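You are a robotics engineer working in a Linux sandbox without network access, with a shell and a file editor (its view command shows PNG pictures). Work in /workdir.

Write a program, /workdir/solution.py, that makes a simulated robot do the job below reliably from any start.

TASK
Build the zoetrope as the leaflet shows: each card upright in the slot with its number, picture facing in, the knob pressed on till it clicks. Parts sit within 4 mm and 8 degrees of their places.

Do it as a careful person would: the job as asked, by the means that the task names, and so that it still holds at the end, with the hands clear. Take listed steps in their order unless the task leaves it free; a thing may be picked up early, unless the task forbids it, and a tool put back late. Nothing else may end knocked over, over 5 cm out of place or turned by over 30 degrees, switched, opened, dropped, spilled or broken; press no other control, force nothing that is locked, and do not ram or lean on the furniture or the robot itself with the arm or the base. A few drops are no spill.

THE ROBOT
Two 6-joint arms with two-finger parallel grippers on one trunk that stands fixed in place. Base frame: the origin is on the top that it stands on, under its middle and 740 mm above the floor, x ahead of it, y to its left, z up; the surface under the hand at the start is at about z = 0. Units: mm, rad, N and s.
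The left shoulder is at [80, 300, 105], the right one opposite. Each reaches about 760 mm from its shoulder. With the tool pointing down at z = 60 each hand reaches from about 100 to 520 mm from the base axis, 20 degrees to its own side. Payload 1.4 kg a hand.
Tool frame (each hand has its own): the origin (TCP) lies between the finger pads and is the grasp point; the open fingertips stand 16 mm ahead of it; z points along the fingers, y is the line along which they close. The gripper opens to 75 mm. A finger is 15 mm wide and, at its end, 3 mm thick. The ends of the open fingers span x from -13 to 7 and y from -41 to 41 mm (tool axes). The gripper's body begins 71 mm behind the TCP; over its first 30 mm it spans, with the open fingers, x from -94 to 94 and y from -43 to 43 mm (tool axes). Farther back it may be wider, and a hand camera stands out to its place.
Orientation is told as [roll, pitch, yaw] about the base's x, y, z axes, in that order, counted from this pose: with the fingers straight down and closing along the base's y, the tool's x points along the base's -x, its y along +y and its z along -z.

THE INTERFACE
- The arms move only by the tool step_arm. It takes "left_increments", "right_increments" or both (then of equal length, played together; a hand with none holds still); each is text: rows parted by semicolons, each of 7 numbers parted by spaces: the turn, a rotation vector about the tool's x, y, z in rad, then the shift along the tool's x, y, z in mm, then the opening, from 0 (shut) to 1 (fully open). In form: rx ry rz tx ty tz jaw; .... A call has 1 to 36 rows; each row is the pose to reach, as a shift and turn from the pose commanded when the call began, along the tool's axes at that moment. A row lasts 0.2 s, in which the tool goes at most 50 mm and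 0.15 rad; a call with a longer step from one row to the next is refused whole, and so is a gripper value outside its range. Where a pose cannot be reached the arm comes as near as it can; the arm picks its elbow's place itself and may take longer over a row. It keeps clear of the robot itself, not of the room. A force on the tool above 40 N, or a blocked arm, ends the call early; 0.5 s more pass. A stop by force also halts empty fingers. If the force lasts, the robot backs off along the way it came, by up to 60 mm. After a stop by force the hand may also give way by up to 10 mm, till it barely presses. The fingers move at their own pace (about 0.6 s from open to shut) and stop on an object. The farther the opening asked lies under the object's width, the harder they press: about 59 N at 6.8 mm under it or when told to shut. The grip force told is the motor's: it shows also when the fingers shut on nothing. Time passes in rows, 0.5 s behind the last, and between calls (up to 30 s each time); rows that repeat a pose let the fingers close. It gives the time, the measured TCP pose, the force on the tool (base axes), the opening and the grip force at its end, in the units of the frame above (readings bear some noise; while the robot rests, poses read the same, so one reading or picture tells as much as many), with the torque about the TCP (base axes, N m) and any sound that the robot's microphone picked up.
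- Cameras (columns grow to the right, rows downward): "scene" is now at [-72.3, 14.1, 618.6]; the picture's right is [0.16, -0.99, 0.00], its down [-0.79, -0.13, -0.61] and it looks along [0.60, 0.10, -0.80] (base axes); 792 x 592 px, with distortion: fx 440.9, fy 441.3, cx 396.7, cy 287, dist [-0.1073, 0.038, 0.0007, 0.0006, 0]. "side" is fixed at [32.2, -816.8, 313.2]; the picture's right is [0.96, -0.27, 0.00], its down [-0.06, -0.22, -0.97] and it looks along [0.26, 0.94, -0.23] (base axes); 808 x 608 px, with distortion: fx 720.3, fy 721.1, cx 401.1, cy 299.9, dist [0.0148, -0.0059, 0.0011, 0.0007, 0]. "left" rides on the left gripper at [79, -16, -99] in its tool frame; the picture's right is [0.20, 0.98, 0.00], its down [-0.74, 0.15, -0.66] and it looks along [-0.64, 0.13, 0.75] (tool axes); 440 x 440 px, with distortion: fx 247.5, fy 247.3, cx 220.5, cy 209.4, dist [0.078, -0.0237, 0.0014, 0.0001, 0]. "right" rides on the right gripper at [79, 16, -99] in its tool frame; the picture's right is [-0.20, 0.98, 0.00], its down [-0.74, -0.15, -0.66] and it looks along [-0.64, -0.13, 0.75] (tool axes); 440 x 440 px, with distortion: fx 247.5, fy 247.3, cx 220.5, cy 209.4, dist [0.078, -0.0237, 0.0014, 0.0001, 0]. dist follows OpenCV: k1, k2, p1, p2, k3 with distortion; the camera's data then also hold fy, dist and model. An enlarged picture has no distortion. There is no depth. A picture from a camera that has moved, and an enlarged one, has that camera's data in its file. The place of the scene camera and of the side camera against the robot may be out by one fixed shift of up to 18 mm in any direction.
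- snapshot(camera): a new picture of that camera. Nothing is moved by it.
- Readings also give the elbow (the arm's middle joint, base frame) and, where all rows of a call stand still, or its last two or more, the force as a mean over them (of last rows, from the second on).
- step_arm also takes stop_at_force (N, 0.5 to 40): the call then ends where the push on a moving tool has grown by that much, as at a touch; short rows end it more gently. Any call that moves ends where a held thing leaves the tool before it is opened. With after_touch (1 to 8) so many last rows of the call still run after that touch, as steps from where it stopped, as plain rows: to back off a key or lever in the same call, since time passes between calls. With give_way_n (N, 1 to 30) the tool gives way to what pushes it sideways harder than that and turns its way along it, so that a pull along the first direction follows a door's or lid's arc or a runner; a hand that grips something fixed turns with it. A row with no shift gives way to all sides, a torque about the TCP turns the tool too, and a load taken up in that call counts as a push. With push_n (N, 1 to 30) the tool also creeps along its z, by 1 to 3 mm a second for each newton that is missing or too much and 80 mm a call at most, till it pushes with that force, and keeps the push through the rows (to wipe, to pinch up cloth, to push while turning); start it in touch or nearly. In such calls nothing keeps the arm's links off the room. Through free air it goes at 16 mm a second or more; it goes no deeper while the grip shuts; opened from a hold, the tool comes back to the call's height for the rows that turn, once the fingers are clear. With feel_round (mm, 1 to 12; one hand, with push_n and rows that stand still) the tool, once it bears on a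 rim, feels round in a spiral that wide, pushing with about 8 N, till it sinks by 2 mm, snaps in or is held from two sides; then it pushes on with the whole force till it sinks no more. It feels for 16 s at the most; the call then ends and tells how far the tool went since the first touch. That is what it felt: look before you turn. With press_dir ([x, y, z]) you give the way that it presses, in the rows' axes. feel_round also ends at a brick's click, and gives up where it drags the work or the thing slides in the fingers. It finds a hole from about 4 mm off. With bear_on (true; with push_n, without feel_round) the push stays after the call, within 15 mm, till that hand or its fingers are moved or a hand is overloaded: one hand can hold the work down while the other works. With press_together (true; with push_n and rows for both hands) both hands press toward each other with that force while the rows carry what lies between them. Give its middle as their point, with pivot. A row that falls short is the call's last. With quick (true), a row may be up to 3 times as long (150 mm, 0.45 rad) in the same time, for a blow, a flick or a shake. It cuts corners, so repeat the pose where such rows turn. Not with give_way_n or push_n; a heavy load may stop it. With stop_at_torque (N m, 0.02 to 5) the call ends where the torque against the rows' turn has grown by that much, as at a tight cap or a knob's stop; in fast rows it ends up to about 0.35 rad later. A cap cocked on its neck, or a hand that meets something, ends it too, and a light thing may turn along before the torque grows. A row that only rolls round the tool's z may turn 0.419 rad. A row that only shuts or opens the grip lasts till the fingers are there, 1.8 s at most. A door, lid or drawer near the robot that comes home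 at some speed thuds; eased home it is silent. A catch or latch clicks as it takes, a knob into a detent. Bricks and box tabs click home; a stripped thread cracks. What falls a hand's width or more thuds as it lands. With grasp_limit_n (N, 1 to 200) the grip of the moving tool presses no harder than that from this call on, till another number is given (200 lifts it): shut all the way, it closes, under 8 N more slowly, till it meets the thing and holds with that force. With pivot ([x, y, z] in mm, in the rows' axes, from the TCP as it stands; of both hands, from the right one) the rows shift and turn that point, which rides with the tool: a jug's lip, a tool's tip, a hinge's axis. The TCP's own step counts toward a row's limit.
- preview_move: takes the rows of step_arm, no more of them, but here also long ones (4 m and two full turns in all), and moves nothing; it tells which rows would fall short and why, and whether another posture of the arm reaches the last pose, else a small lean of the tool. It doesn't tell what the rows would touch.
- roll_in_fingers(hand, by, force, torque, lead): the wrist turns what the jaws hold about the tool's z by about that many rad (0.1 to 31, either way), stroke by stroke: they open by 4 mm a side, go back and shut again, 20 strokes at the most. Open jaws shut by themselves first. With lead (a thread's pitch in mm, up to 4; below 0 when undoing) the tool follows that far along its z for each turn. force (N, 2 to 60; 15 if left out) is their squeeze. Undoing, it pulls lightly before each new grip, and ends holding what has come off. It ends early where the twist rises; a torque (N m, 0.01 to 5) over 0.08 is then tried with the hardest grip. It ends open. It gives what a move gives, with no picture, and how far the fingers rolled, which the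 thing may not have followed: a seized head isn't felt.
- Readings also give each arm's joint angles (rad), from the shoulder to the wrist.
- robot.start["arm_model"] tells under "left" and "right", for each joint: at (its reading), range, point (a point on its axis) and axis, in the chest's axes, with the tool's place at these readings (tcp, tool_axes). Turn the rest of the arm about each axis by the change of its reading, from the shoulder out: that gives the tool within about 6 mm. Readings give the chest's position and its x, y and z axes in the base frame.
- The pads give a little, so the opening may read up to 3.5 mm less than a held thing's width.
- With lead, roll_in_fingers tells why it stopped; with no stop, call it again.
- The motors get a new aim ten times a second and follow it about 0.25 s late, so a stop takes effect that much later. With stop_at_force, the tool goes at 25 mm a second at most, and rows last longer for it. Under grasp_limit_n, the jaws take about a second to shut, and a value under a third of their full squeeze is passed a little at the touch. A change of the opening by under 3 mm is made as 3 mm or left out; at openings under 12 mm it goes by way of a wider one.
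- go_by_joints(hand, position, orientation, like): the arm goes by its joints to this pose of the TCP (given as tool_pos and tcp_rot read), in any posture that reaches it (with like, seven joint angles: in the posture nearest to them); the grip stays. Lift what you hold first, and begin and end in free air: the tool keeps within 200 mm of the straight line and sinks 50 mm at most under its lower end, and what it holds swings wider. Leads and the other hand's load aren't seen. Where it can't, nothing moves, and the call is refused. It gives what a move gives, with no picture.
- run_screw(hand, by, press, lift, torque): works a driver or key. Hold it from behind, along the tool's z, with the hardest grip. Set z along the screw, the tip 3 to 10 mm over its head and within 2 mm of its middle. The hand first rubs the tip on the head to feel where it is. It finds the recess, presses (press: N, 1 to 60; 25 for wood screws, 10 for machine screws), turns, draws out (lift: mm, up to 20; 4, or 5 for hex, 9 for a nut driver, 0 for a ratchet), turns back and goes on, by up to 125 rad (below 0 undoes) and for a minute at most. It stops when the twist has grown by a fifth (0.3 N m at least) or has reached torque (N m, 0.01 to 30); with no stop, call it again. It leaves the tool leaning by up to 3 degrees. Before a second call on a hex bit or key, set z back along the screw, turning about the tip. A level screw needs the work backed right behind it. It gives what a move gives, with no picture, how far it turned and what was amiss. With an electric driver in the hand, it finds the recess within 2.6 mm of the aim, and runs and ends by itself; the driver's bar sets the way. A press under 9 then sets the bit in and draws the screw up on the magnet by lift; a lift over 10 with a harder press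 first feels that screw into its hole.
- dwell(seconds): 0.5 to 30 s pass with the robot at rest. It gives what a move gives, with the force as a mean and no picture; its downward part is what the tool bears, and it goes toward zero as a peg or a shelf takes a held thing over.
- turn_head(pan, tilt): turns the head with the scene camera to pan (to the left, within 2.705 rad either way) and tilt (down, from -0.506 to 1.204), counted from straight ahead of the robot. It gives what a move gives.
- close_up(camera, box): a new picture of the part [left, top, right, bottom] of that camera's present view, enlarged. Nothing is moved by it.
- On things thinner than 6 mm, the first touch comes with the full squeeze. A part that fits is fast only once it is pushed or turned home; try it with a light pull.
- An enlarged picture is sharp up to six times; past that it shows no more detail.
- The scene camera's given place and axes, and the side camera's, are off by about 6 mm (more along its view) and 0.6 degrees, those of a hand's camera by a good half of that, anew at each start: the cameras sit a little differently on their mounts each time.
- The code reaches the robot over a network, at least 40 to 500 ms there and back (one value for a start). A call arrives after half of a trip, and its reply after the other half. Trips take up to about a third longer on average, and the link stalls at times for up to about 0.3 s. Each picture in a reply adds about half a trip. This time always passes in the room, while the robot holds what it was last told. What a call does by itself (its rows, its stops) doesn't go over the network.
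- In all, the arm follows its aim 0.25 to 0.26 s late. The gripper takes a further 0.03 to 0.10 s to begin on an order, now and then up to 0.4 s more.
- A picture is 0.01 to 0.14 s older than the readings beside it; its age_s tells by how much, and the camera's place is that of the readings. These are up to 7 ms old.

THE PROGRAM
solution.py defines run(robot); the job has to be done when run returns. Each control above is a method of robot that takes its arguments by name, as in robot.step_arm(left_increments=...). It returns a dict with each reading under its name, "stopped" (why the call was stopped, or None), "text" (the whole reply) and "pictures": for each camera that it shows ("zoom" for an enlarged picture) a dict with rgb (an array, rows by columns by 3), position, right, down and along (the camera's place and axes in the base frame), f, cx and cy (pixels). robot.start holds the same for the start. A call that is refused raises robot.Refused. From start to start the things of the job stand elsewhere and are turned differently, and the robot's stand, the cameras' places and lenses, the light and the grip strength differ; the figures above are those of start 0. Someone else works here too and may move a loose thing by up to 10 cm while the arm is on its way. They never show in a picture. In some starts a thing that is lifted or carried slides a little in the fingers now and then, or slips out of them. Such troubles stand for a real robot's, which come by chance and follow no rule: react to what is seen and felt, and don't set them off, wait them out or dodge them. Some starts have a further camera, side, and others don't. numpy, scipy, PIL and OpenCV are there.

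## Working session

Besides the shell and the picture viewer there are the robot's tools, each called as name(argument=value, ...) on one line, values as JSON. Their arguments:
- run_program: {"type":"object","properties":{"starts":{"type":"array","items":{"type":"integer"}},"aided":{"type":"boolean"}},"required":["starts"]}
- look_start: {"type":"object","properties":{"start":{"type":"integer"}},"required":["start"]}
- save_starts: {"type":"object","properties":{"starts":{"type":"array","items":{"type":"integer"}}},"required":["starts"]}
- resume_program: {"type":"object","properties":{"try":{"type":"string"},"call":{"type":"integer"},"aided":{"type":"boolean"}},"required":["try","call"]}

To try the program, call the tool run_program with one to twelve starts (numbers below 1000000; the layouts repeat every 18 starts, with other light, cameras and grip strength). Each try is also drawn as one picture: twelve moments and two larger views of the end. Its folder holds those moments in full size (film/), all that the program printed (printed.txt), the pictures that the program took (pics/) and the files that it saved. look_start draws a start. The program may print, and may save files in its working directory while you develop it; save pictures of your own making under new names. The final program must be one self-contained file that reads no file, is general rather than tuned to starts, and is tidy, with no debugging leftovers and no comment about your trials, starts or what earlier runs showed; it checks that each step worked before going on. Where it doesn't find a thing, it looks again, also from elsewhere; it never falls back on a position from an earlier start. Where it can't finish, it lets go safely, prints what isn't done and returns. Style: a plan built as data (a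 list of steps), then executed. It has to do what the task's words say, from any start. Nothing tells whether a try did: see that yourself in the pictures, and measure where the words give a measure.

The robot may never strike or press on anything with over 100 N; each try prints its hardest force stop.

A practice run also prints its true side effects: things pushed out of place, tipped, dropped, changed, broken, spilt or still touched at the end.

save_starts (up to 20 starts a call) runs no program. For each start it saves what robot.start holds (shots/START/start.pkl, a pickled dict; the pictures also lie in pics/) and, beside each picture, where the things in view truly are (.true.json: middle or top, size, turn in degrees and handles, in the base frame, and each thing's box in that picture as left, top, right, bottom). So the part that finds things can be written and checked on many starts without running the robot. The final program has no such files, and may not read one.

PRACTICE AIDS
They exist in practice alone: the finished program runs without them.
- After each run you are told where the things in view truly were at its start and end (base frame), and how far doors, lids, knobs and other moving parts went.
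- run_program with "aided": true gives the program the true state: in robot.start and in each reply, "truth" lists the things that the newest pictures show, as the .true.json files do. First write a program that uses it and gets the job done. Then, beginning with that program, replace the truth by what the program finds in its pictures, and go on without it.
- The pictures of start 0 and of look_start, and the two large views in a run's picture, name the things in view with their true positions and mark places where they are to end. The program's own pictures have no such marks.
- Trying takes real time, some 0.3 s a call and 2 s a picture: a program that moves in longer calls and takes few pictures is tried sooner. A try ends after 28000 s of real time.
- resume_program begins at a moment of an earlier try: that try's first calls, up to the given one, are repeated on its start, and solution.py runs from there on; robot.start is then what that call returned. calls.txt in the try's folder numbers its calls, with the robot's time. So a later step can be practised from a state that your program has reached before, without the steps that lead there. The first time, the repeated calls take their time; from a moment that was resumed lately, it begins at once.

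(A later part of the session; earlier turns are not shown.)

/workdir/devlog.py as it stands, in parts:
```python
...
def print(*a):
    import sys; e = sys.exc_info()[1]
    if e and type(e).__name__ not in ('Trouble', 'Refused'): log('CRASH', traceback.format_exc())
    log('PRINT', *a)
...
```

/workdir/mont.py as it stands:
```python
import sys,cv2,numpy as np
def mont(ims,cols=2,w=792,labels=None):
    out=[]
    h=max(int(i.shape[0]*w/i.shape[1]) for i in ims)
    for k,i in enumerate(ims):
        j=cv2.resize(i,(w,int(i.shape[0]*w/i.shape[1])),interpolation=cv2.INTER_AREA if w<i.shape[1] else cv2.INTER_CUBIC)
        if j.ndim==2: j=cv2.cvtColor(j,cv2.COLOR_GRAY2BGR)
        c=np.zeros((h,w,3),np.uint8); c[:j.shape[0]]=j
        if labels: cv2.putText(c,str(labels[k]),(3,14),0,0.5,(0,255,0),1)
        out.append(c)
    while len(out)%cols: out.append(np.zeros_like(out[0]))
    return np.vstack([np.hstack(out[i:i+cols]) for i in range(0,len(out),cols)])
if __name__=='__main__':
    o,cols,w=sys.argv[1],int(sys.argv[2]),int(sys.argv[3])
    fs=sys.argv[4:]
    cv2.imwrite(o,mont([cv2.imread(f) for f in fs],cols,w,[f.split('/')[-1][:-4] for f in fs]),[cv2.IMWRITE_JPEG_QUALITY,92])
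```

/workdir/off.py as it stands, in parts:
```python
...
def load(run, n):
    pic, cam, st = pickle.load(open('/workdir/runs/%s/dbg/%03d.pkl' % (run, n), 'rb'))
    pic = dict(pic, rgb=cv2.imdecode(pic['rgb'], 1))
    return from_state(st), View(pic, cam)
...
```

View /workdir/v/m.png

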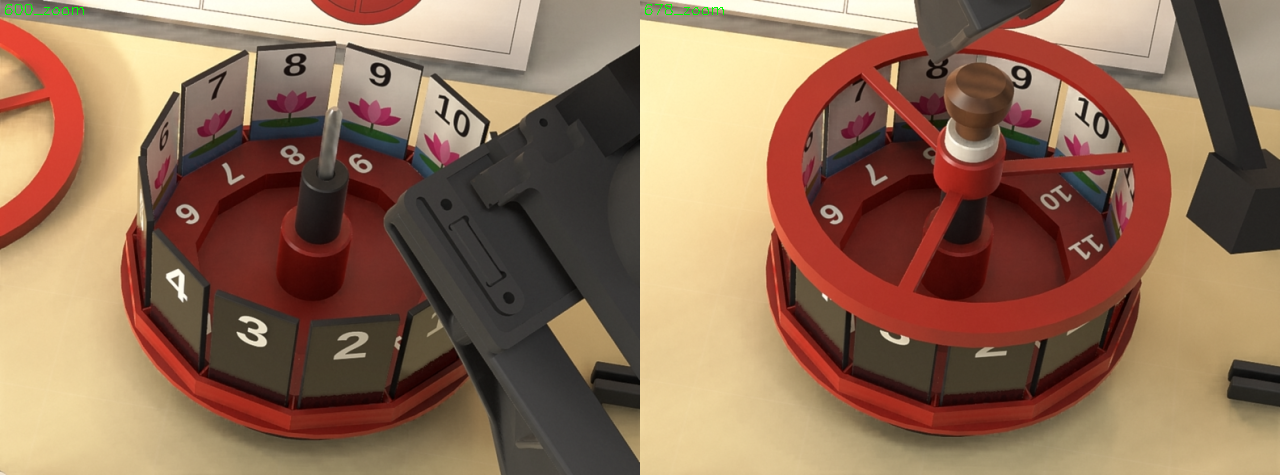

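View /workdir/v/m2.png

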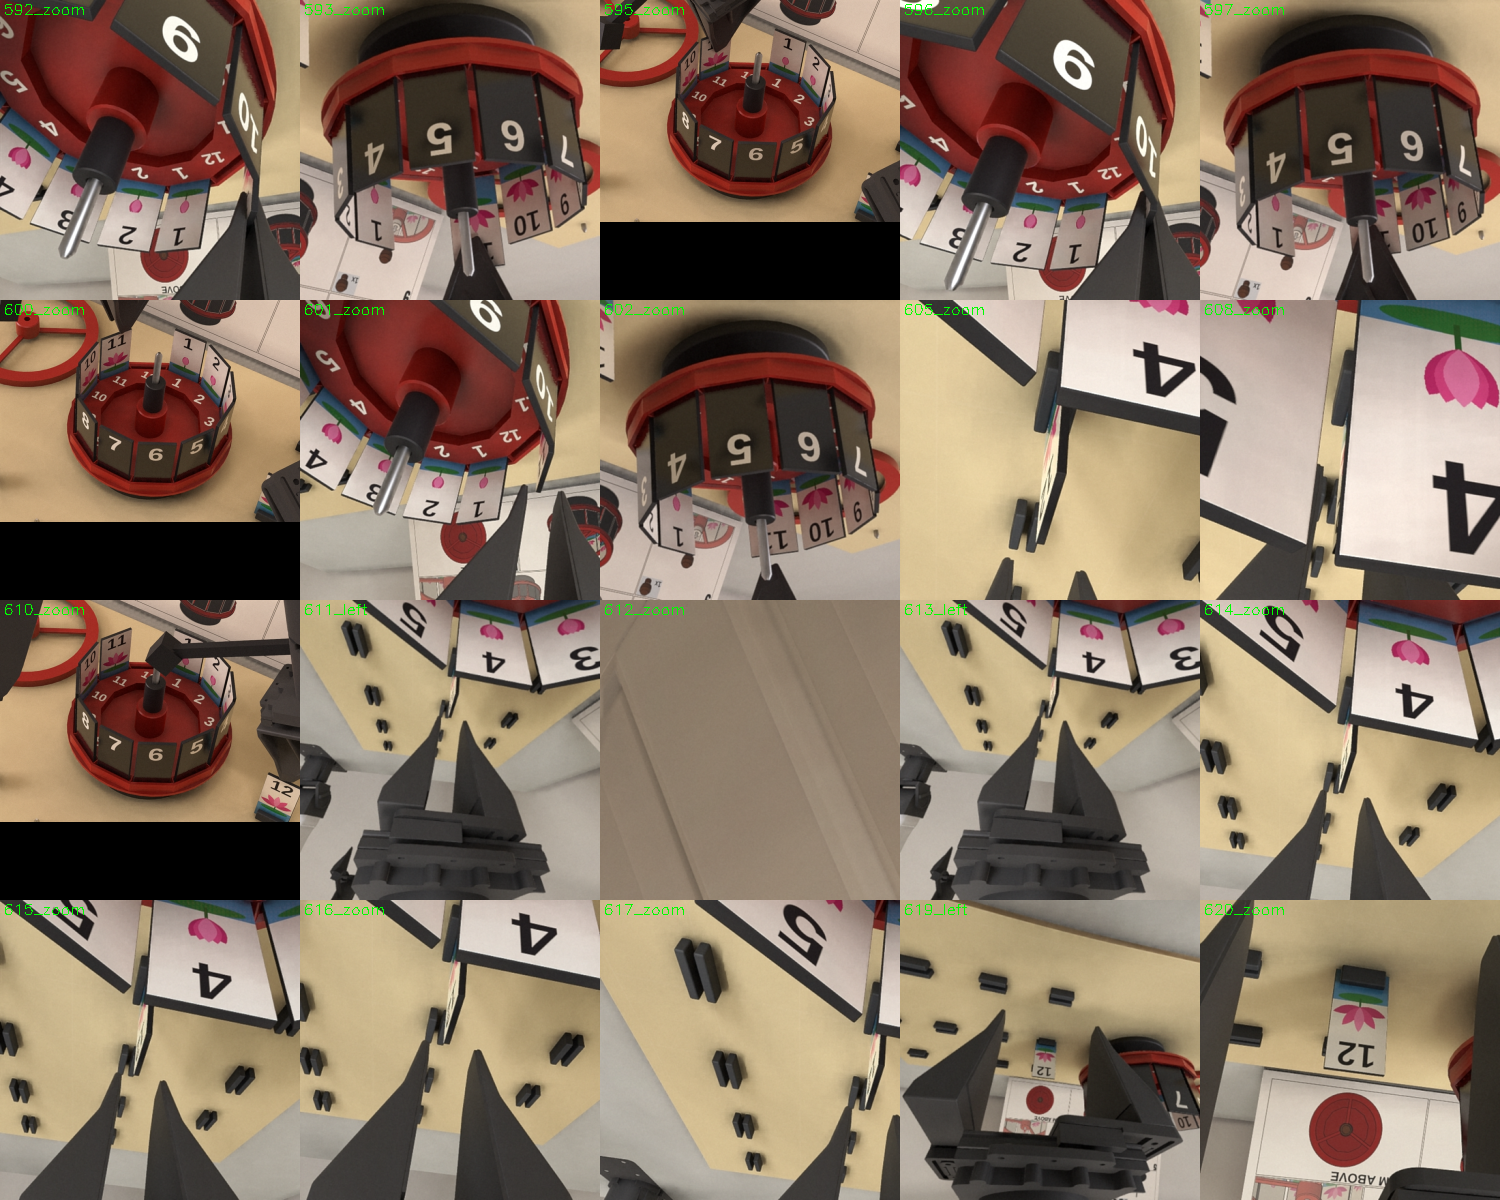

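View /workdir/v/m3.png

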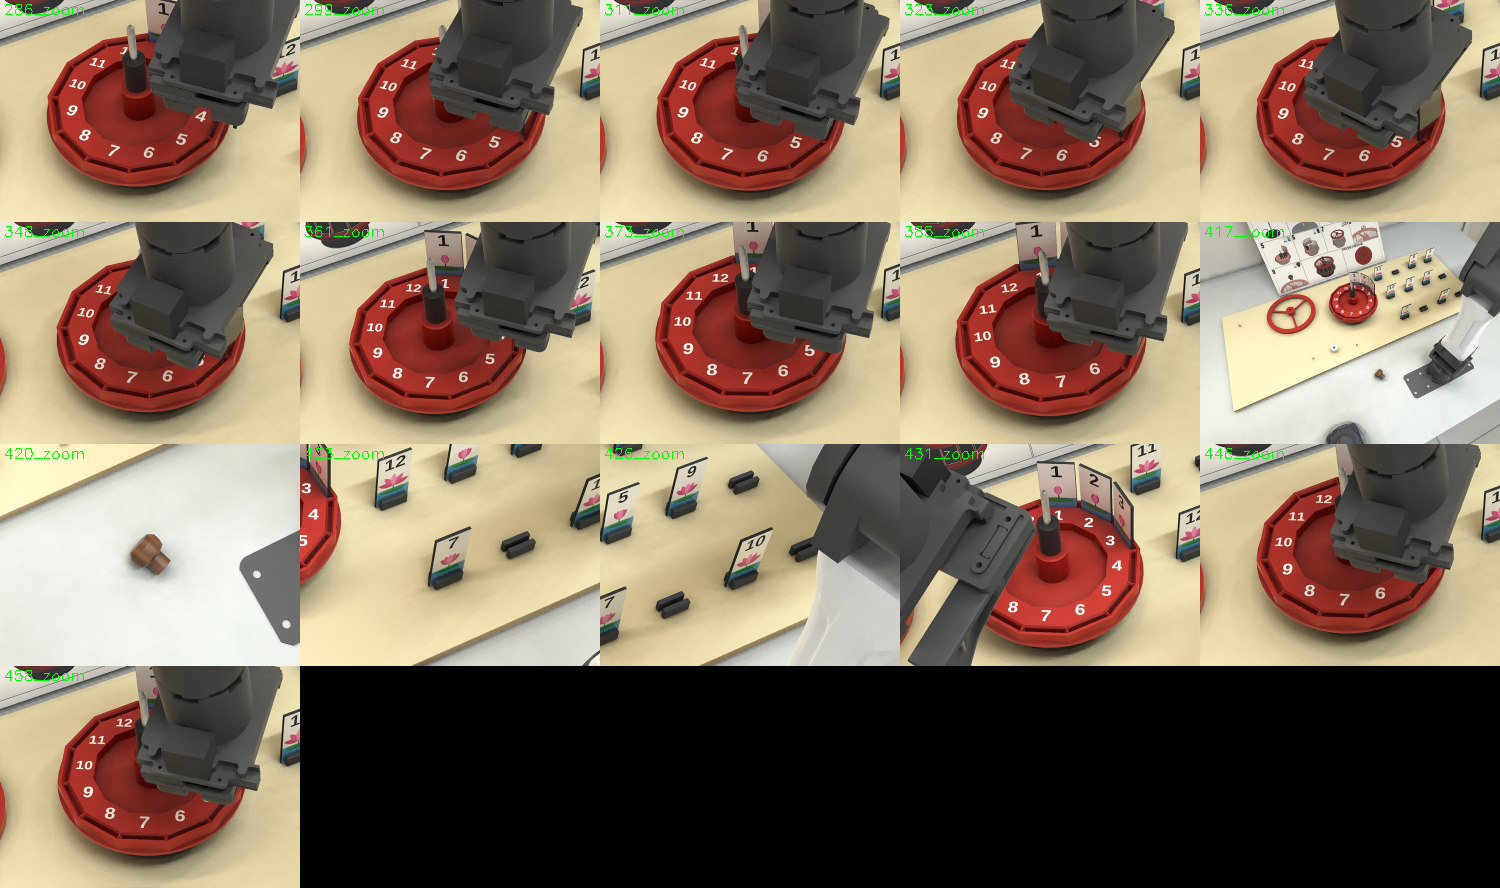

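```bash
cd /workdir && python3 mont.py v/m3.png 6 260 $(python3 - <<'E'
import glob,json,os
fs=sorted(glob.glob('runs/039_start50010/pics/*.json'),key=lambda f:int(os.path.basename(f).split('_')[0]))
fs=[f for f in fs if 280<int(os.path.basename(f).split('_')[0])<460 and json.load(open(f))['position'][2]<550]
fs=fs[:12]+[f for k,f in enumerate(fs[12:]) if k%8 in (6,7)]
print(*[f[:-4]+'png' for f in fs[:30]])
E
)
```

```text
(no output)
```

View /workdir/v/m3.png

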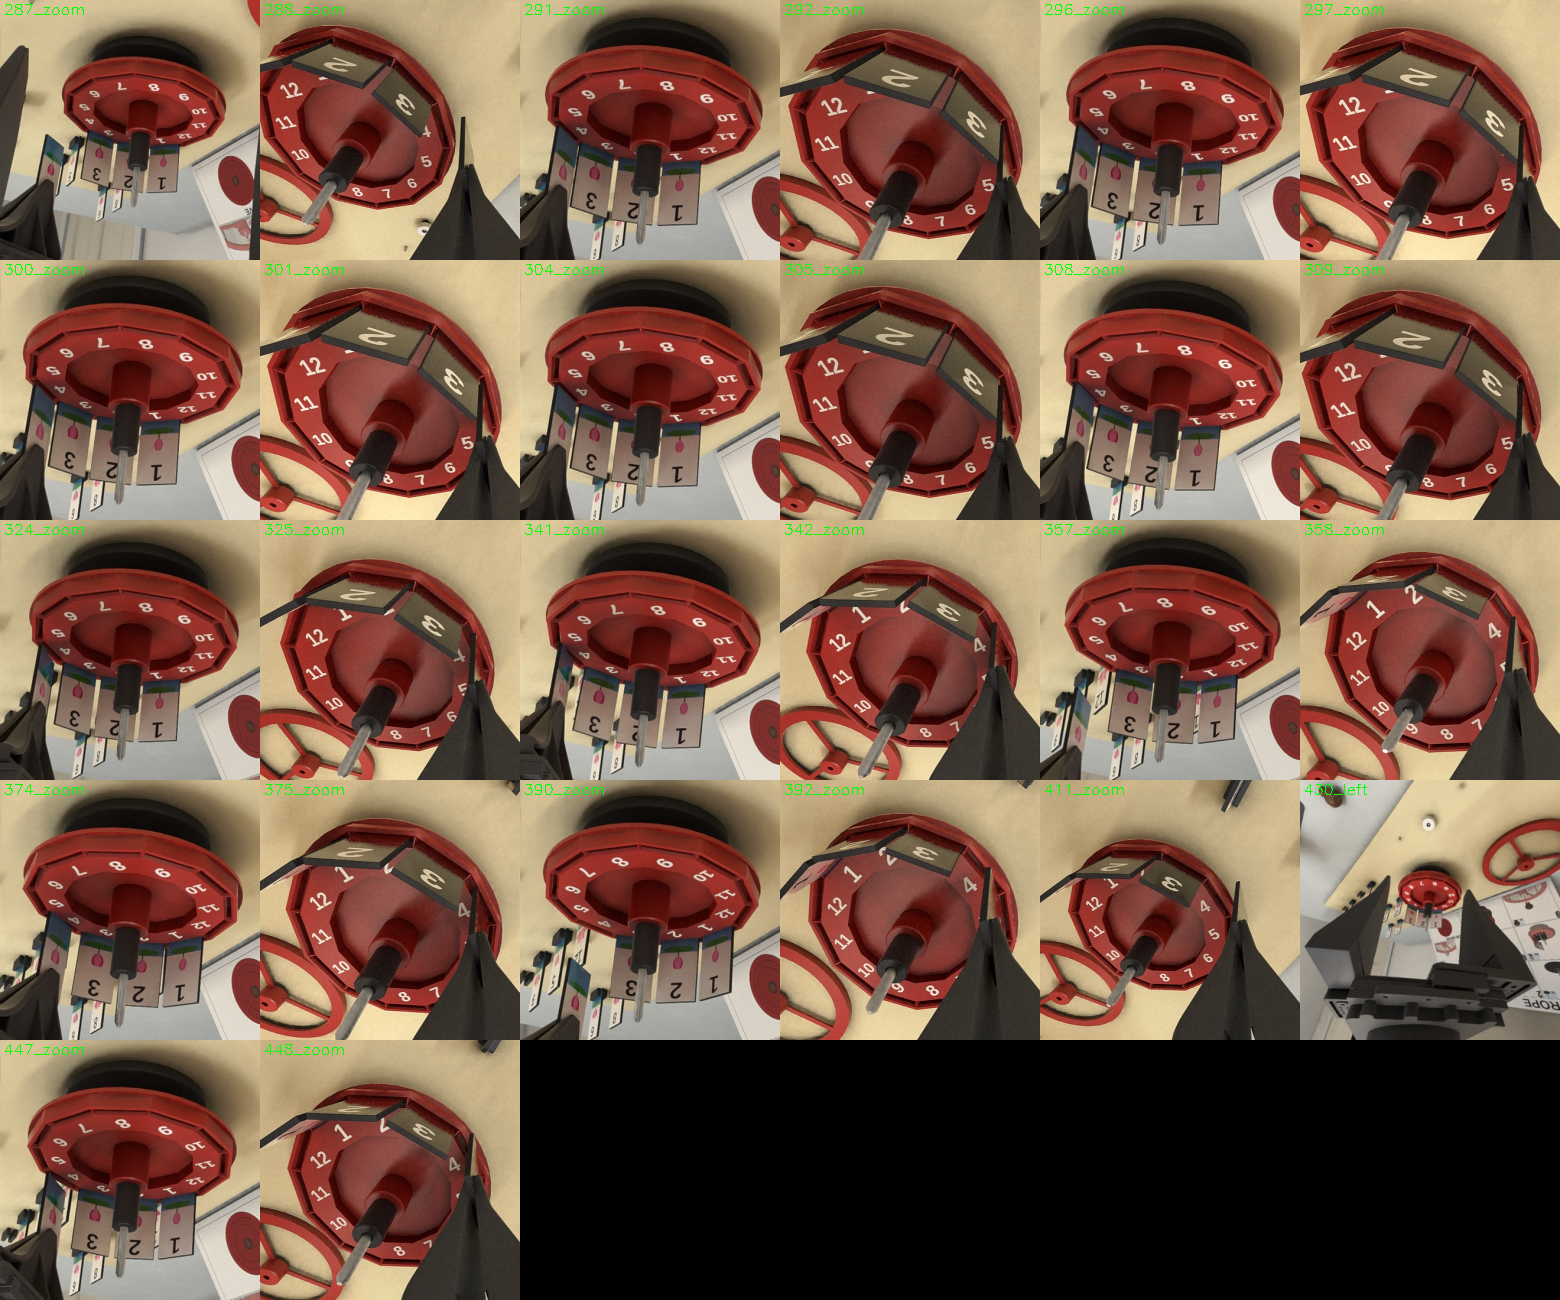

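run_program(starts=[60005,60006,60007,60008,60009,60010,60011,60012,60014,60016,60018,60022])

```text
start 60005: the program ran to its end; ended at 805 s after 617 calls; force stops 0; side effects: none; picture: runs/040_start60005/film.png
truly, at the start (base frame, mm): bearing collar middle [216.0, 221.0, 16.0], turned 16.0 degrees; slotted disc middle [261.0, 432.0, 27.0], turned -144.0 degrees; spacer sleeve middle [550.0, 387.0, 9.0], turned 96.0 degrees; picture card middle [260.0, -105.0, 41.0], turned -90.0 degrees; picture card middle [260.0, -177.0, 41.0], turned -90.0 degrees; picture card middle [260.0, -249.0, 41.0], turned -90.0 degrees; picture card middle [260.0, -321.0, 41.0], turned -90.0 degrees; picture card middle [355.0, -105.0, 41.0], turned -90.0 degrees; picture card middle [355.0, -177.0, 41.0], turned -90.0 degrees; picture card middle [355.0, -249.0, 41.0], turned -90.0 degrees; picture card middle [355.0, -321.0, 41.0], turned -90.0 degrees; picture card middle [450.0, -105.0, 41.0], turned -90.0 degrees; picture card middle [450.0, -177.0, 41.0], turned -90.0 degrees; picture card middle [450.0, -249.0, 41.0], turned -90.0 degrees; picture card middle [450.0, -321.0, 41.0], turned -90.0 degrees; top ring middle [435.0, 220.0, 22.0], turned -90.0 degrees
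truly, at the end (base frame, mm): bearing collar middle [360.0, 30.0, 42.0], turned 2.0 degrees; slotted disc middle [360.0, 30.0, 65.0], turned 125.0 degrees; spacer sleeve middle [360.0, 30.0, 98.0], turned 75.0 degrees; picture card middle [415.0, 69.0, 83.0], turned -55.0 degrees; picture card middle [292.0, 25.0, 83.0], turned 95.0 degrees; picture card middle [398.0, -26.0, 83.0], turned -145.0 degrees; picture card middle [321.0, 86.0, 83.0], turned 35.0 degrees; picture card middle [330.0, -31.0, 83.0], turned 155.0 degrees; picture card middle [354.0, 98.0, 83.0], turned 5.0 degrees; picture card middle [419.0, 2.0, 83.0], turned -115.0 degrees; picture card middle [303.0, -8.0, 83.0], turned 125.0 degrees; picture card middle [365.0, -38.0, 83.0], turned -175.0 degrees; picture card middle [300.0, 58.0, 83.0], turned 65.0 degrees; picture card middle [427.0, 36.0, 83.0], turned -85.0 degrees; picture card middle [389.0, 92.0, 83.0], turned -25.0 degrees; top ring middle [360.0, 30.0, 120.0], turned -115.0 degrees

start 60006: the program ran to its end; ended at 849 s after 599 calls; force stops 0; side effects: none; picture: runs/040_start60006/film.png
truly, at the start (base frame, mm): bearing collar middle [192.0, 217.0, 12.0], turned 28.0 degrees; slotted disc middle [290.0, 335.0, 27.0], turned -90.0 degrees; spacer sleeve middle [401.0, 354.0, 26.0], turned 116.0 degrees; picture card middle [260.0, -105.0, 41.0], turned -90.0 degrees; picture card middle [260.0, -177.0, 41.0], turned -90.0 degrees; picture card middle [260.0, -249.0, 41.0], turned -90.0 degrees; picture card middle [260.0, -321.0, 41.0], turned -90.0 degrees; picture card middle [355.0, -105.0, 41.0], turned -90.0 degrees; picture card middle [355.0, -177.0, 41.0], turned -90.0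 degrees; picture card middle [355.0, -249.0, 41.0], turned -90.0 degrees; picture card middle [355.0, -321.0, 41.0], turned -90.0 degrees; picture card middle [450.0, -105.0, 41.0], turned -90.0 degrees; picture card middle [450.0, -177.0, 41.0], turned -90.0 degrees; picture card middle [450.0, -249.0, 41.0], turned -90.0 degrees; picture card middle [450.0, -321.0, 41.0], turned -90.0 degrees; top ring middle [435.0, 220.0, 22.0], turned -90.0 degrees
truly, at the end (base frame, mm): bearing collar middle [361.0, 30.0, 42.0], turned 99.0 degrees; slotted disc middle [360.0, 30.0, 65.0], turned 135.0 degrees; spacer sleeve middle [360.0, 31.0, 98.0], turned 12.0 degrees; picture card middle [409.0, 78.0, 83.0], turned -45.0 degrees; picture card middle [297.0, 14.0, 83.0], turned 105.0 degrees; picture card middle [408.0, -18.0, 83.0], turned -135.0 degrees; picture card middle [314.0, 77.0, 83.0], turned 45.0 degrees; picture card middle [343.0, -35.0, 83.0], turned 165.0 degrees; picture card middle [343.0, 96.0, 83.0], turned 15.0 degrees; picture card middle [426.0, 12.0, 83.0], turned -105.0 degrees; picture card middle [312.0, -18.0, 83.0], turned 134.0 degrees; picture card middle [377.0, -35.0, 83.0], turned -166.0 degrees; picture card middle [295.0, 49.0, 83.0], turned 75.0 degrees; picture card middle [426.0, 47.0, 83.0], turned -75.0 degrees; picture card middle [378.0, 94.0, 83.0], turned -15.0 degrees; top ring middle [360.0, 30.0, 120.0], turned -105.0 degrees

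start 60007: the program ran to its end; ended at 988 s after 665 calls; force stops 0; side effects: none; picture: runs/040_start60007/film.png
truly, at the start (base frame, mm): bearing collar middle [35.0, 153.0, 6.0], turned -59.0 degrees; slotted disc middle [231.0, 365.0, 27.0], turned 63.0 degrees; spacer sleeve middle [403.0, 302.0, 26.0], turned 20.0 degrees; picture card middle [210.0, -155.0, 41.0], turned -90.0 degrees; picture card middle [210.0, -227.0, 41.0], turned -90.0 degrees; picture card middle [210.0, -299.0, 41.0], turned -90.0 degrees; picture card middle [210.0, -371.0, 41.0], turned -90.0 degrees; picture card middle [305.0, -155.0, 41.0], turned -90.0 degrees; picture card middle [305.0, -227.0, 41.0], turned -90.0 degrees; picture card middle [305.0, -299.0, 41.0], turned -90.0 degrees; picture card middle [305.0, -371.0, 41.0], turned -90.0 degrees; picture card middle [400.0, -155.0, 41.0], turned -90.0 degrees; picture card middle [400.0, -227.0, 41.0], turned -90.0 degrees; picture card middle [400.0, -299.0, 41.0], turned -90.0 degrees; picture card middle [400.0, -371.0, 41.0], turned -90.0 degrees; top ring middle [385.0, 170.0, 22.0], turned -90.0 degrees
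truly, at the end (base frame, mm): bearing collar middle [310.0, -20.0, 42.0], turned 154.0 degrees; slotted disc middle [310.0, -20.0, 65.0], turned 126.0 degrees; spacer sleeve middle [310.0, -20.0, 98.0], turned 115.0 degrees; picture card middle [365.0, 21.0, 83.0], turned -54.0 degrees; picture card middle [242.0, -27.0, 83.0], turned 96.0 degrees; picture card middle [349.0, -73.0, 83.0], turned -144.0 degrees; picture card middle [270.0, 35.0, 83.0], turned 36.0 degrees; picture card middle [282.0, -82.0, 83.0], turned 156.0 degrees; picture card middle [303.0, 48.0, 83.0], turned 6.0 degrees; picture card middle [370.0, -46.0, 83.0], turned -114.0 degrees; picture card middle [255.0, -60.0, 83.0], turned 126.0 degrees; picture card middle [317.0, -87.0, 83.0], turned -174.0 degrees; picture card middle [248.0, 8.0, 83.0], turned 66.0 degrees; picture card middle [378.0, -12.0, 83.0], turned -84.0 degrees; picture card middle [338.0, 43.0, 83.0], turned -24.0 degrees; top ring middle [310.0, -20.0, 120.0], turned -114.0 degrees
put the sleeve on the spindle: the sleeve is not where it was

start 60008: the program ran to its end; ended at 800 s after 670 calls; force stops 0; side effects: none; picture: runs/040_start60008/film.png
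truly, at the start (base frame, mm): bearing collar middle [239.0, 237.0, 16.0], turned -25.0 degrees; slotted disc middle [278.0, 433.0, 27.0], turned 117.0 degrees; spacer sleeve middle [546.0, 359.0, 9.0], turned -86.0 degrees; picture card middle [260.0, -105.0, 41.0], turned -90.0 degrees; picture card middle [260.0, -177.0, 41.0], turned -90.0 degrees; picture card middle [260.0, -249.0, 41.0], turned -90.0 degrees; picture card middle [260.0, -321.0, 41.0], turned -90.0 degrees; picture card middle [355.0, -105.0, 41.0], turned -90.0 degrees; picture card middle [355.0, -177.0, 41.0], turned -90.0 degrees; picture card middle [355.0, -249.0, 41.0], turned -90.0 degrees; picture card middle [355.0, -321.0, 41.0], turned -90.0 degrees; picture card middle [450.0, -105.0, 41.0], turned -90.0 degrees; picture card middle [450.0, -177.0, 41.0], turned -90.0 degrees; picture card middle [450.0, -249.0, 41.0], turned -90.0 degrees; picture card middle [450.0, -321.0, 41.0], turned -90.0 degrees; top ring middle [385.0, 210.0, 22.0], turned 78.0 degrees
truly, at the end (base frame, mm): bearing collar middle [361.0, 30.0, 42.0], turned -51.0 degrees; slotted disc middle [360.0, 31.0, 65.0], turned 127.0 degrees; spacer sleeve middle [360.0, 31.0, 98.0], turned -124.0 degrees; picture card middle [414.0, 72.0, 83.0], turned -53.0 degrees; picture card middle [292.0, 22.0, 83.0], turned 97.0 degrees; picture card middle [401.0, -24.0, 83.0], turned -143.0 degrees; picture card middle [319.0, 85.0, 83.0], turned 37.0 degrees; picture card middle [334.0, -32.0, 83.0], turned 157.0 degrees; picture card middle [351.0, 98.0, 83.0], turned 7.0 degrees; picture card middle [423.0, 5.0, 83.0], turned -114.0 degrees; picture card middle [306.0, -11.0, 83.0], turned 127.0 degrees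; picture card middle [369.0, -37.0, 83.0], turned -173.0 degrees; picture card middle [297.0, 57.0, 83.0], turned 67.0 degrees; picture card middle [428.0, 39.0, 83.0], turned -83.0 degrees; picture card middle [386.0, 93.0, 83.0], turned -23.0 degrees; top ring middle [361.0, 30.0, 120.0], turned 7.0 degrees

start 60009: the program ran to its end; ended at 828 s after 627 calls; force stops 0; side effects: none; picture: runs/040_start60009/film.png
truly, at the start (base frame, mm): bearing collar middle [175.0, 138.0, 6.0], turned 46.0 degrees; slotted disc middle [255.0, 425.0, 27.0], turned 103.0 degrees; spacer sleeve middle [404.0, 368.0, 26.0], turned -40.0 degrees; picture card middle [260.0, -105.0, 41.0], turned -90.0 degrees; picture card middle [260.0, -177.0, 41.0], turned -90.0 degrees; picture card middle [260.0, -249.0, 41.0], turned -90.0 degrees; picture card middle [260.0, -321.0, 41.0], turned -90.0 degrees; picture card middle [355.0, -105.0, 41.0], turned -90.0 degrees; picture card middle [355.0, -177.0, 41.0], turned -90.0 degrees; picture card middle [355.0, -249.0, 41.0], turned -90.0 degrees; picture card middle [355.0, -321.0, 41.0], turned -90.0 degrees; picture card middle [450.0, -105.0, 41.0], turned -90.0 degrees; picture card middle [450.0, -177.0, 41.0], turned -90.0 degrees; picture card middle [450.0, -249.0, 41.0], turned -90.0 degrees; picture card middle [450.0, -321.0, 41.0], turned -90.0 degrees; top ring middle [435.0, 220.0, 22.0], turned -90.0 degrees
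truly, at the end (base frame, mm): bearing collar middle [361.0, 30.0, 42.0], turned -17.0 degrees; slotted disc middle [360.0, 30.0, 65.0], turned 135.0 degrees; spacer sleeve middle [360.0, 30.0, 98.0], turned 31.0 degrees; picture card middle [408.0, 78.0, 83.0], turned -45.0 degrees; picture card middle [294.0, 13.0, 83.0], turned 105.0 degrees; picture card middle [407.0, -18.0, 83.0], turned -135.0 degrees; picture card middle [312.0, 78.0, 83.0], turned 45.0 degrees; picture card middle [342.0, -35.0, 83.0], turned 165.0 degrees; picture card middle [342.0, 96.0, 83.0], turned 15.0 degrees; picture card middle [425.0, 13.0, 83.0], turned -105.0 degrees; picture card middle [311.0, -18.0, 83.0], turned 135.0 degrees; picture card middle [377.0, -36.0, 83.0], turned -165.0 degrees; picture card middle [294.0, 48.0, 83.0], turned 75.0 degrees; picture card middle [426.0, 47.0, 83.0], turned -75.0 degrees; picture card middle [378.0, 96.0, 83.0], turned -15.0 degrees; top ring middle [361.0, 30.0, 120.0], turned -105.0 degrees
put the collar on the spindle: the collar is not where it was

start 60010: the program ran to its end; ended at 1294 s after 1146 calls; force stops 0; side effects: none; picture: runs/040_start60010/film.png
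truly, at the start (base frame, mm): bearing collar middle [120.0, 112.0, 6.0], turned -113.0 degrees; slotted disc middle [298.0, 408.0, 27.0], turned -172.0 degrees; spacer sleeve middle [489.0, 369.0, 26.0], turned -54.0 degrees; picture card middle [260.0, -105.0, 41.0], turned -90.0 degrees; picture card middle [260.0, -177.0, 41.0], turned -90.0 degrees; picture card middle [260.0, -249.0, 41.0], turned -90.0 degrees; picture card middle [260.0, -321.0, 41.0], turned -90.0 degrees; picture card middle [355.0, -105.0, 41.0], turned -90.0 degrees; picture card middle [355.0, -177.0, 41.0], turned -90.0 degrees; picture card middle [355.0, -249.0, 41.0], turned -90.0 degrees; picture card middle [355.0, -321.0, 41.0], turned -90.0 degrees; picture card middle [450.0, -105.0, 41.0], turned -90.0 degrees; picture card middle [450.0, -177.0, 41.0], turned -90.0 degrees; picture card middle [450.0, -249.0, 41.0], turned -90.0 degrees; picture card middle [450.0, -321.0, 41.0], turned -90.0 degrees; top ring middle [435.0, 220.0, 22.0], turned -90.0 degrees
truly, at the end (base frame, mm): bearing collar middle [361.0, 31.0, 42.0], turned -156.0 degrees; slotted disc middle [360.0, 31.0, 65.0], turned 128.0 degrees; spacer sleeve middle [360.0, 31.0, 98.0], turned -78.0 degrees; picture card middle [414.0, 73.0, 83.0], turned -52.0 degrees; picture card middle [293.0, 21.0, 83.0], turned 98.0 degrees; picture card middle [402.0, -22.0, 83.0], turned -142.0 degrees; picture card middle [320.0, 83.0, 83.0], turned 38.0 degrees; picture card middle [335.0, -32.0, 83.0], turned 158.0 degrees; picture card middle [350.0, 98.0, 83.0], turned 8.0 degrees; picture card middle [423.0, 6.0, 83.0], turned -112.0 degrees; picture card middle [307.0, -11.0, 83.0], turned 128.0 degrees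; picture card middle [370.0, -36.0, 83.0], turned -171.0 degrees; picture card middle [297.0, 56.0, 83.0], turned 68.0 degrees; picture card middle [428.0, 41.0, 83.0], turned -82.0 degrees; picture card middle [386.0, 94.0, 83.0], turned -22.0 degrees; top ring middle [361.0, 31.0, 121.0], turned -112.0 degrees
put the washer on the spindle: the washer is not to be seen at the spindle
put the washer on the spindle: the washer is not to be seen at the spindle
put the washer on the spindle: the washer is nowhere to be seen
put the washer on the spindle: the washer is nowhere to be seen
put the washer on the spindle: the washer is nowhere to be seen
put the washer on the spindle: the washer is nowhere to be seen
put the washer on the spindle: the washer is nowhere to be seen
put the washer on the spindle: the washer is nowhere to be seen
Not done: put the washer on the spindle; press the knob on till it clicks; check the finished zoetrope

start 60011: the program ran to its end; ended at 919 s after 641 calls; force stops 0; side effects: none; picture: runs/040_start60011/film.png
truly, at the start (base frame, mm): bearing collar middle [203.0, 70.0, 16.0], turned 95.0 degrees; slotted disc middle [348.0, 341.0, 26.0], turned -15.0 degrees; spacer sleeve middle [503.0, 236.0, 26.0], turned -41.0 degrees; picture card middle [260.0, -205.0, 41.0], turned -90.0 degrees; picture card middle [260.0, -277.0, 41.0], turned -90.0 degrees; picture card middle [260.0, -349.0, 41.0], turned -90.0 degrees; picture card middle [260.0, -421.0, 41.0], turned -90.0 degrees; picture card middle [355.0, -205.0, 41.0], turned -90.0 degrees; picture card middle [355.0, -277.0, 41.0], turned -90.0 degrees; picture card middle [355.0, -349.0, 41.0], turned -90.0 degrees; picture card middle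 [355.0, -421.0, 41.0], turned -90.0 degrees; picture card middle [450.0, -205.0, 41.0], turned -90.0 degrees; picture card middle [450.0, -277.0, 41.0], turned -90.0 degrees; picture card middle [450.0, -349.0, 41.0], turned -90.0 degrees; picture card middle [450.0, -421.0, 41.0], turned -90.0 degrees; top ring middle [363.0, 111.0, 22.0], turned 85.0 degrees
truly, at the end (base frame, mm): bearing collar middle [360.0, -70.0, 42.0], turned 51.0 degrees; slotted disc middle [360.0, -70.0, 65.0], turned 118.0 degrees; spacer sleeve middle [360.0, -70.0, 98.0], turned 135.0 degrees; picture card middle [420.0, -37.0, 83.0], turned -62.0 degrees; picture card middle [292.0, -68.0, 83.0], turned 88.0 degrees; picture card middle [392.0, -130.0, 83.0], turned -152.0 degrees; picture card middle [329.0, -12.0, 83.0], turned 28.0 degrees; picture card middle [324.0, -127.0, 83.0], turned 149.0 degrees; picture card middle [362.0, -2.0, 83.0], turned -2.0 degrees; picture card middle [418.0, -105.0, 83.0], turned -122.0 degrees; picture card middle [300.0, -102.0, 83.0], turned 118.0 degrees; picture card middle [358.0, -138.0, 83.0], turned 179.0 degrees; picture card middle [302.0, -34.0, 83.0], turned 58.0 degrees; picture card middle [428.0, -72.0, 83.0], turned -92.0 degrees; picture card middle [396.0, -12.0, 83.0], turned -31.0 degrees; top ring middle [360.0, -70.0, 120.0], turned 118.0 degrees

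start 60012: the program ran to its end; ended at 768 s after 656 calls; force stops 0; side effects: none; picture: runs/040_start60012/film.png
truly, at the start (base frame, mm): bearing collar middle [144.0, 96.0, 6.0], turned -127.0 degrees; slotted disc middle [237.0, 359.0, 27.0], turned 148.0 degrees; spacer sleeve middle [509.0, 364.0, 26.0], turned 141.0 degrees; picture card middle [260.0, -105.0, 41.0], turned -90.0 degrees; picture card middle [260.0, -177.0, 41.0], turned -90.0 degrees; picture card middle [260.0, -249.0, 41.0], turned -90.0 degrees; picture card middle [260.0, -321.0, 41.0], turned -90.0 degrees; picture card middle [355.0, -105.0, 41.0], turned -90.0 degrees; picture card middle [355.0, -177.0, 41.0], turned -90.0 degrees; picture card middle [355.0, -249.0, 41.0], turned -90.0 degrees; picture card middle [355.0, -321.0, 41.0], turned -90.0 degrees; picture card middle [450.0, -105.0, 41.0], turned -90.0 degrees; picture card middle [450.0, -177.0, 41.0], turned -90.0 degrees; picture card middle [450.0, -249.0, 41.0], turned -90.0 degrees; picture card middle [450.0, -321.0, 41.0], turned -90.0 degrees; top ring middle [435.0, 220.0, 22.0], turned -90.0 degrees
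truly, at the end (base frame, mm): slotted disc middle [360.0, 30.0, 65.0], turned 127.0 degrees; spacer sleeve middle [360.0, 30.0, 98.0], turned 163.0 degrees; picture card middle [414.0, 71.0, 83.0], turned -53.0 degrees; picture card middle [292.0, 22.0, 83.0], turned 97.0 degrees; picture card middle [399.0, -22.0, 83.0], turned -143.0 degrees; picture card middle [319.0, 85.0, 83.0], turned 37.0 degrees; picture card middle [333.0, -32.0, 83.0], turned 157.0 degrees; picture card middle [352.0, 98.0, 83.0], turned 7.0 degrees; picture card middle [422.0, 4.0, 83.0], turned -113.0 degrees; picture card middle [305.0, -10.0, 83.0], turned 127.0 degrees; picture card middle [368.0, -37.0, 83.0], turned -173.0 degrees; picture card middle [297.0, 57.0, 83.0], turned 67.0 degrees; picture card middle [427.0, 39.0, 83.0], turned -83.0 degrees; picture card middle [386.0, 93.0, 83.0], turned -23.0 degrees; top ring middle [360.0, 30.0, 120.0], turned -113.0 degrees; thrust washer middle [360.0, 30.0, 136.0], turned -104.0 degrees
stand card 9 in its slot: the right arm stopped: stopped in row 5 (right hand): the held thing left the tool; the commanded pose is now the measured one

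start 60014: the program ran to its end; ended at 1106 s after 697 calls; force stops 0; side effects: none; picture: runs/040_start60014/film.png
truly, at the start (base frame, mm): bearing collar middle [109.0, 139.0, 6.0], turned 141.0 degrees; slotted disc middle [289.0, 490.0, 26.0], turned 124.0 degrees; spacer sleeve middle [457.0, 456.0, 26.0], turned -105.0 degrees; picture card middle [260.0, -55.0, 41.0], turned -90.0 degrees; picture card middle [260.0, -127.0, 41.0], turned -90.0 degrees; picture card middle [260.0, -199.0, 41.0], turned -90.0 degrees; picture card middle [260.0, -271.0, 41.0], turned -90.0 degrees; picture card middle [355.0, -55.0, 41.0], turned -90.0 degrees; picture card middle [355.0, -127.0, 41.0], turned -90.0 degrees; picture card middle [355.0, -199.0, 41.0], turned -90.0 degrees; picture card middle [355.0, -271.0, 41.0], turned -90.0 degrees; picture card middle [450.0, -55.0, 41.0], turned -90.0 degrees; picture card middle [450.0, -127.0, 41.0], turned -90.0 degrees; picture card middle [450.0, -199.0, 41.0], turned -90.0 degrees; picture card middle [450.0, -271.0, 41.0], turned -90.0 degrees; top ring middle [435.0, 270.0, 22.0], turned -90.0 degrees
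truly, at the end (base frame, mm): bearing collar middle [361.0, 80.0, 42.0], turned 96.0 degrees; slotted disc middle [360.0, 80.0, 65.0], turned -119.0 degrees; spacer sleeve middle [360.0, 80.0, 98.0], turned 26.0 degrees; picture card middle [302.0, 112.0, 83.0], turned 61.0 degrees; picture card middle [395.0, 22.0, 83.0], turned -149.0 degrees; picture card middle [393.0, 140.0, 83.0], turned -29.0 degrees; picture card middle [327.0, 21.0, 83.0], turned 151.0 degrees; picture card middle [428.0, 81.0, 83.0], turned -89.0 degrees; picture card middle [302.0, 45.0, 83.0], turned 121.0 degrees; picture card middle [359.0, 149.0, 83.0], turned 1.0 degrees; picture card middle [419.0, 47.0, 83.0], turned -119.0 degrees; picture card middle [418.0, 115.0, 83.0], turned -59.0 degrees; picture card middle [361.0, 12.0, 83.0], turned -179.0 degrees; picture card middle [325.0, 139.0, 83.0], turned 31.0 degrees; picture card middle [292.0, 79.0, 83.0], turned 91.0 degrees; top ring middle [360.0, 80.0, 120.0], turned -119.0 degrees
press the knob on till it clicks: the knob is not where it was

start 60016: the program ran to its end; ended at 830 s after 684 calls; force stops 0; side effects: none; picture: runs/040_start60016/film.png
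truly, at the start (base frame, mm): bearing collar middle [189.0, 160.0, 11.0], turned 60.0 degrees; slotted disc middle [232.0, 353.0, 27.0], turned 60.0 degrees; spacer sleeve middle [507.0, 365.0, 26.0], turned 132.0 degrees; picture card middle [260.0, -105.0, 41.0], turned -90.0 degrees; picture card middle [260.0, -177.0, 41.0], turned -90.0 degrees; picture card middle [260.0, -249.0, 41.0], turned -90.0 degrees; picture card middle [260.0, -321.0, 41.0], turned -90.0 degrees; picture card middle [355.0, -105.0, 41.0], turned -90.0 degrees; picture card middle [355.0, -177.0, 41.0], turned -90.0 degrees; picture card middle [355.0, -249.0, 41.0], turned -90.0 degrees; picture card middle [355.0, -321.0, 41.0], turned -90.0 degrees; picture card middle [450.0, -105.0, 41.0], turned -90.0 degrees; picture card middle [450.0, -177.0, 41.0], turned -90.0 degrees; picture card middle [450.0, -249.0, 41.0], turned -90.0 degrees; picture card middle [450.0, -321.0, 41.0], turned -90.0 degrees; top ring middle [435.0, 220.0, 22.0], turned -90.0 degrees
truly, at the end (base frame, mm): bearing collar middle [360.0, 30.0, 42.0], turned 135.0 degrees; slotted disc middle [360.0, 30.0, 65.0], turned 134.0 degrees; spacer sleeve middle [360.0, 30.0, 98.0], turned -109.0 degrees; picture card middle [407.0, 76.0, 83.0], turned -46.0 degrees; picture card middle [294.0, 14.0, 83.0], turned 104.0 degrees; picture card middle [406.0, -17.0, 83.0], turned -136.0 degrees; picture card middle [313.0, 79.0, 83.0], turned 44.0 degrees; picture card middle [341.0, -35.0, 83.0], turned 164.0 degrees; picture card middle [343.0, 96.0, 83.0], turned 14.0 degrees; picture card middle [426.0, 12.0, 83.0], turned -106.0 degrees; picture card middle [312.0, -15.0, 83.0], turned 134.0 degrees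; picture card middle [376.0, -34.0, 83.0], turned -166.0 degrees; picture card middle [295.0, 49.0, 83.0], turned 74.0 degrees; picture card middle [426.0, 47.0, 83.0], turned -76.0 degrees; picture card middle [379.0, 96.0, 83.0], turned -16.0 degrees; top ring middle [360.0, 30.0, 120.0], turned -106.0 degrees

start 60018: the program ran to its end; ended at 1057 s after 645 calls; force stops 0; side effects: none; picture: runs/040_start60018/film.png
truly, at the start (base frame, mm): bearing collar middle [110.0, -97.0, 6.0], turned -166.0 degrees; slotted disc middle [217.0, 152.0, 27.0], turned 130.0 degrees; spacer sleeve middle [432.0, 189.0, 26.0], turned 111.0 degrees; picture card middle [260.0, -305.0, 41.0], turned -90.0 degrees; picture card middle [260.0, -377.0, 41.0], turned -90.0 degrees; picture card middle [260.0, -449.0, 41.0], turned -90.0 degrees; picture card middle [260.0, -521.0, 41.0], turned -90.0 degrees; picture card middle [355.0, -305.0, 41.0], turned -90.0 degrees; picture card middle [355.0, -377.0, 41.0], turned -90.0 degrees; picture card middle [355.0, -449.0, 41.0], turned -90.0 degrees; picture card middle [355.0, -521.0, 41.0], turned -90.0 degrees; picture card middle [450.0, -305.0, 41.0], turned -90.0 degrees; picture card middle [450.0, -377.0, 41.0], turned -90.0 degrees; picture card middle [450.0, -449.0, 41.0], turned -90.0 degrees; picture card middle [450.0, -521.0, 41.0], turned -90.0 degrees; top ring middle [435.0, 20.0, 22.0], turned -90.0 degrees
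truly, at the end (base frame, mm): bearing collar middle [360.0, -170.0, 42.0], turned 165.0 degrees; slotted disc middle [360.0, -170.0, 65.0], turned 107.0 degrees; spacer sleeve middle [360.0, -170.0, 98.0], turned 116.0 degrees; picture card middle [425.0, -149.0, 83.0], turned -73.0 degrees; picture card middle [294.0, -155.0, 83.0], turned 78.0 degrees; picture card middle [380.0, -235.0, 83.0], turned -162.0 degrees; picture card middle [340.0, -105.0, 83.0], turned 17.0 degrees; picture card middle [314.0, -220.0, 83.0], turned 137.0 degrees; picture card middle [375.0, -103.0, 83.0], turned -13.0 degrees; picture card middle [410.0, -216.0, 83.0], turned -133.0 degrees; picture card middle [296.0, -190.0, 83.0], turned 107.0 degrees; picture card middle [345.0, -236.0, 83.0], turned 168.0 degrees; picture card middle [311.0, -124.0, 83.0], turned 47.0 degrees; picture card middle [427.0, -185.0, 83.0], turned -103.0 degrees; picture card middle [406.0, -120.0, 83.0], turned -43.0 degrees; top ring middle [361.0, -170.0, 120.0], turned -133.0 degrees
put the disc on the spindle: the right arm stopped: stopped in row 5 (right hand): the held thing left the tool; the commanded pose is now the measured one

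start 60022: the program ran to its end; ended at 1249 s after 763 calls; force stops 0; side effects: none; picture: runs/040_start60022/film.png
truly, at the start (base frame, mm): bearing collar middle [139.0, 412.0, 6.0], turned 115.0 degrees; slotted disc middle [216.0, 593.0, 27.0], turned -53.0 degrees; spacer sleeve middle [493.0, 554.0, 26.0], turned -36.0 degrees; picture card middle [260.0, 95.0, 41.0], turned -90.0 degrees; picture card middle [260.0, 23.0, 41.0], turned -90.0 degrees; picture card middle [260.0, -49.0, 41.0], turned -90.0 degrees; picture card middle [260.0, -121.0, 41.0], turned -90.0 degrees; picture card middle [355.0, 95.0, 41.0], turned -90.0 degrees; picture card middle [355.0, 23.0, 41.0], turned -90.0 degrees; picture card middle [355.0, -49.0, 41.0], turned -90.0 degrees; picture card middle [355.0, -121.0, 41.0], turned -90.0 degrees; picture card middle [450.0, 95.0, 41.0], turned -90.0 degrees; picture card middle [450.0, 23.0, 41.0], turned -90.0 degrees; picture card middle [450.0, -49.0, 41.0], turned -90.0 degrees; picture card middle [450.0, -121.0, 41.0], turned -90.0 degrees; top ring middle [435.0, 420.0, 22.0], turned -90.0 degrees
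truly, at the end (base frame, mm): bearing collar middle [360.0, 230.0, 42.0], turned -96.0 degrees; slotted disc middle [360.0, 230.0, 65.0], turned -165.0 degrees; spacer sleeve middle [360.0, 230.0, 98.0], turned -111.0 degrees; picture card middle [342.0, 294.0, 83.0], turned 15.0 degrees; picture card middle [343.0, 164.0, 83.0], turned 165.0 degrees; picture card middle [425.0, 249.0, 83.0], turned -75.0 degrees; picture card middle [294.0, 212.0, 83.0], turned 105.0 degrees; picture card middle [409.0, 182.0, 83.0], turned -135.0 degrees; picture card middle [296.0, 247.0, 83.0], turned 75.0 degrees; picture card middle [408.0, 279.0, 83.0], turned -45.0 degrees; picture card middle [377.0, 166.0, 83.0], turned -165.0 degrees; picture card middle [426.0, 213.0, 83.0], turned -105.0 degrees; picture card middle [312.0, 182.0, 83.0], turned 135.0 degrees; picture card middle [377.0, 296.0, 83.0], turned -15.0 degrees; picture card middle [311.0, 278.0, 83.0], turned 45.0 degrees; top ring middle [360.0, 230.0, 120.0], turned -165.0 degrees
stand card 12 in its slot: the card 12 is not where it was
```

```bash
cd /workdir; cp -r src bak/src_040; cp solution.py bak/solution_040.py; grep -v "step_arm\|close_up" runs/040_start60010/calls.txt | awk '$1>480 && $1<700' | tr '\n' ';'; ls runs/040_start60010/pics/*.png | sed 's/.*\///; s/.png//' | sort -n | awk -F_ '$1>540 && $1<680' | tr '\n' ' '
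```

```text
535 623.9 s snapshot;577 680.0 s snapshot;618 713.5 s snapshot;623 717.1 s snapshot;625 717.9 s snapshot;626 718.3 s snapshot;634 734.7 s snapshot;641 744.0 s snapshot;648 749.2 s snapshot;655 759.5 s snapshot;662 766.2 s snapshot;669 772.9 s snapshot;676 778.5 s snapshot;683 785.1 s snapshot;690 794.8 s turn_head;691 794.9 s snapshot;692 795.1 s snapshot;699 807.3 s turn_head;541_zoom 544_zoom 545_zoom 546_zoom 548_zoom 550_zoom 554_zoom 555_zoom 556_zoom 559_zoom 560_zoom 561_zoom 563_zoom 564_zoom 565_zoom 568_zoom 569_zoom 570_zoom 572_zoom 573_zoom 574_zoom 577_zoom 579_left 582_zoom 584_zoom 585_zoom 588_zoom 589_zoom 591_zoom 592_zoom 596_zoom 598_zoom 600_zoom 603_zoom 605_zoom 606_zoom 607_zoom 609_zoom 610_zoom 611_zoom 614_zoom 615_zoom 616_zoom 618_zoom 619_zoom 620_zoom 623_left 624_zoom 626_zoom 627_zoom 628_zoom 630_zoom 631_zoom 632_zoom 634_zoom 635_zoom 636_zoom 638_zoom 639_zoom 640_zoom 642_zoom 643_zoom 644_zoom 646_zoom 647_zoom 648_zoom 650_zoom 651_zoom 652_zoom 654_zoom 655_zoom 656_zoom 659_zoom 660_zoom 661_zoom 665_left 666_zoom 667_zoom 669_zoom 670_left 671_zoom 672_left 673_scene 674_zoom 675_zoom 676_zoom 677_zoom 678_zoom 
```

```bash
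cd /workdir && python3 mont.py v/m.png 6 250 $(for n in 596 598 600 603 605 606 607 609 610 611 618 619 620 623 624 630 631 632 654 655 656 659 660 661 665 666 667 669 670 671; do ls runs/040_start60010/pics/${n}_*.png; done)
```

```text
(no output)
```

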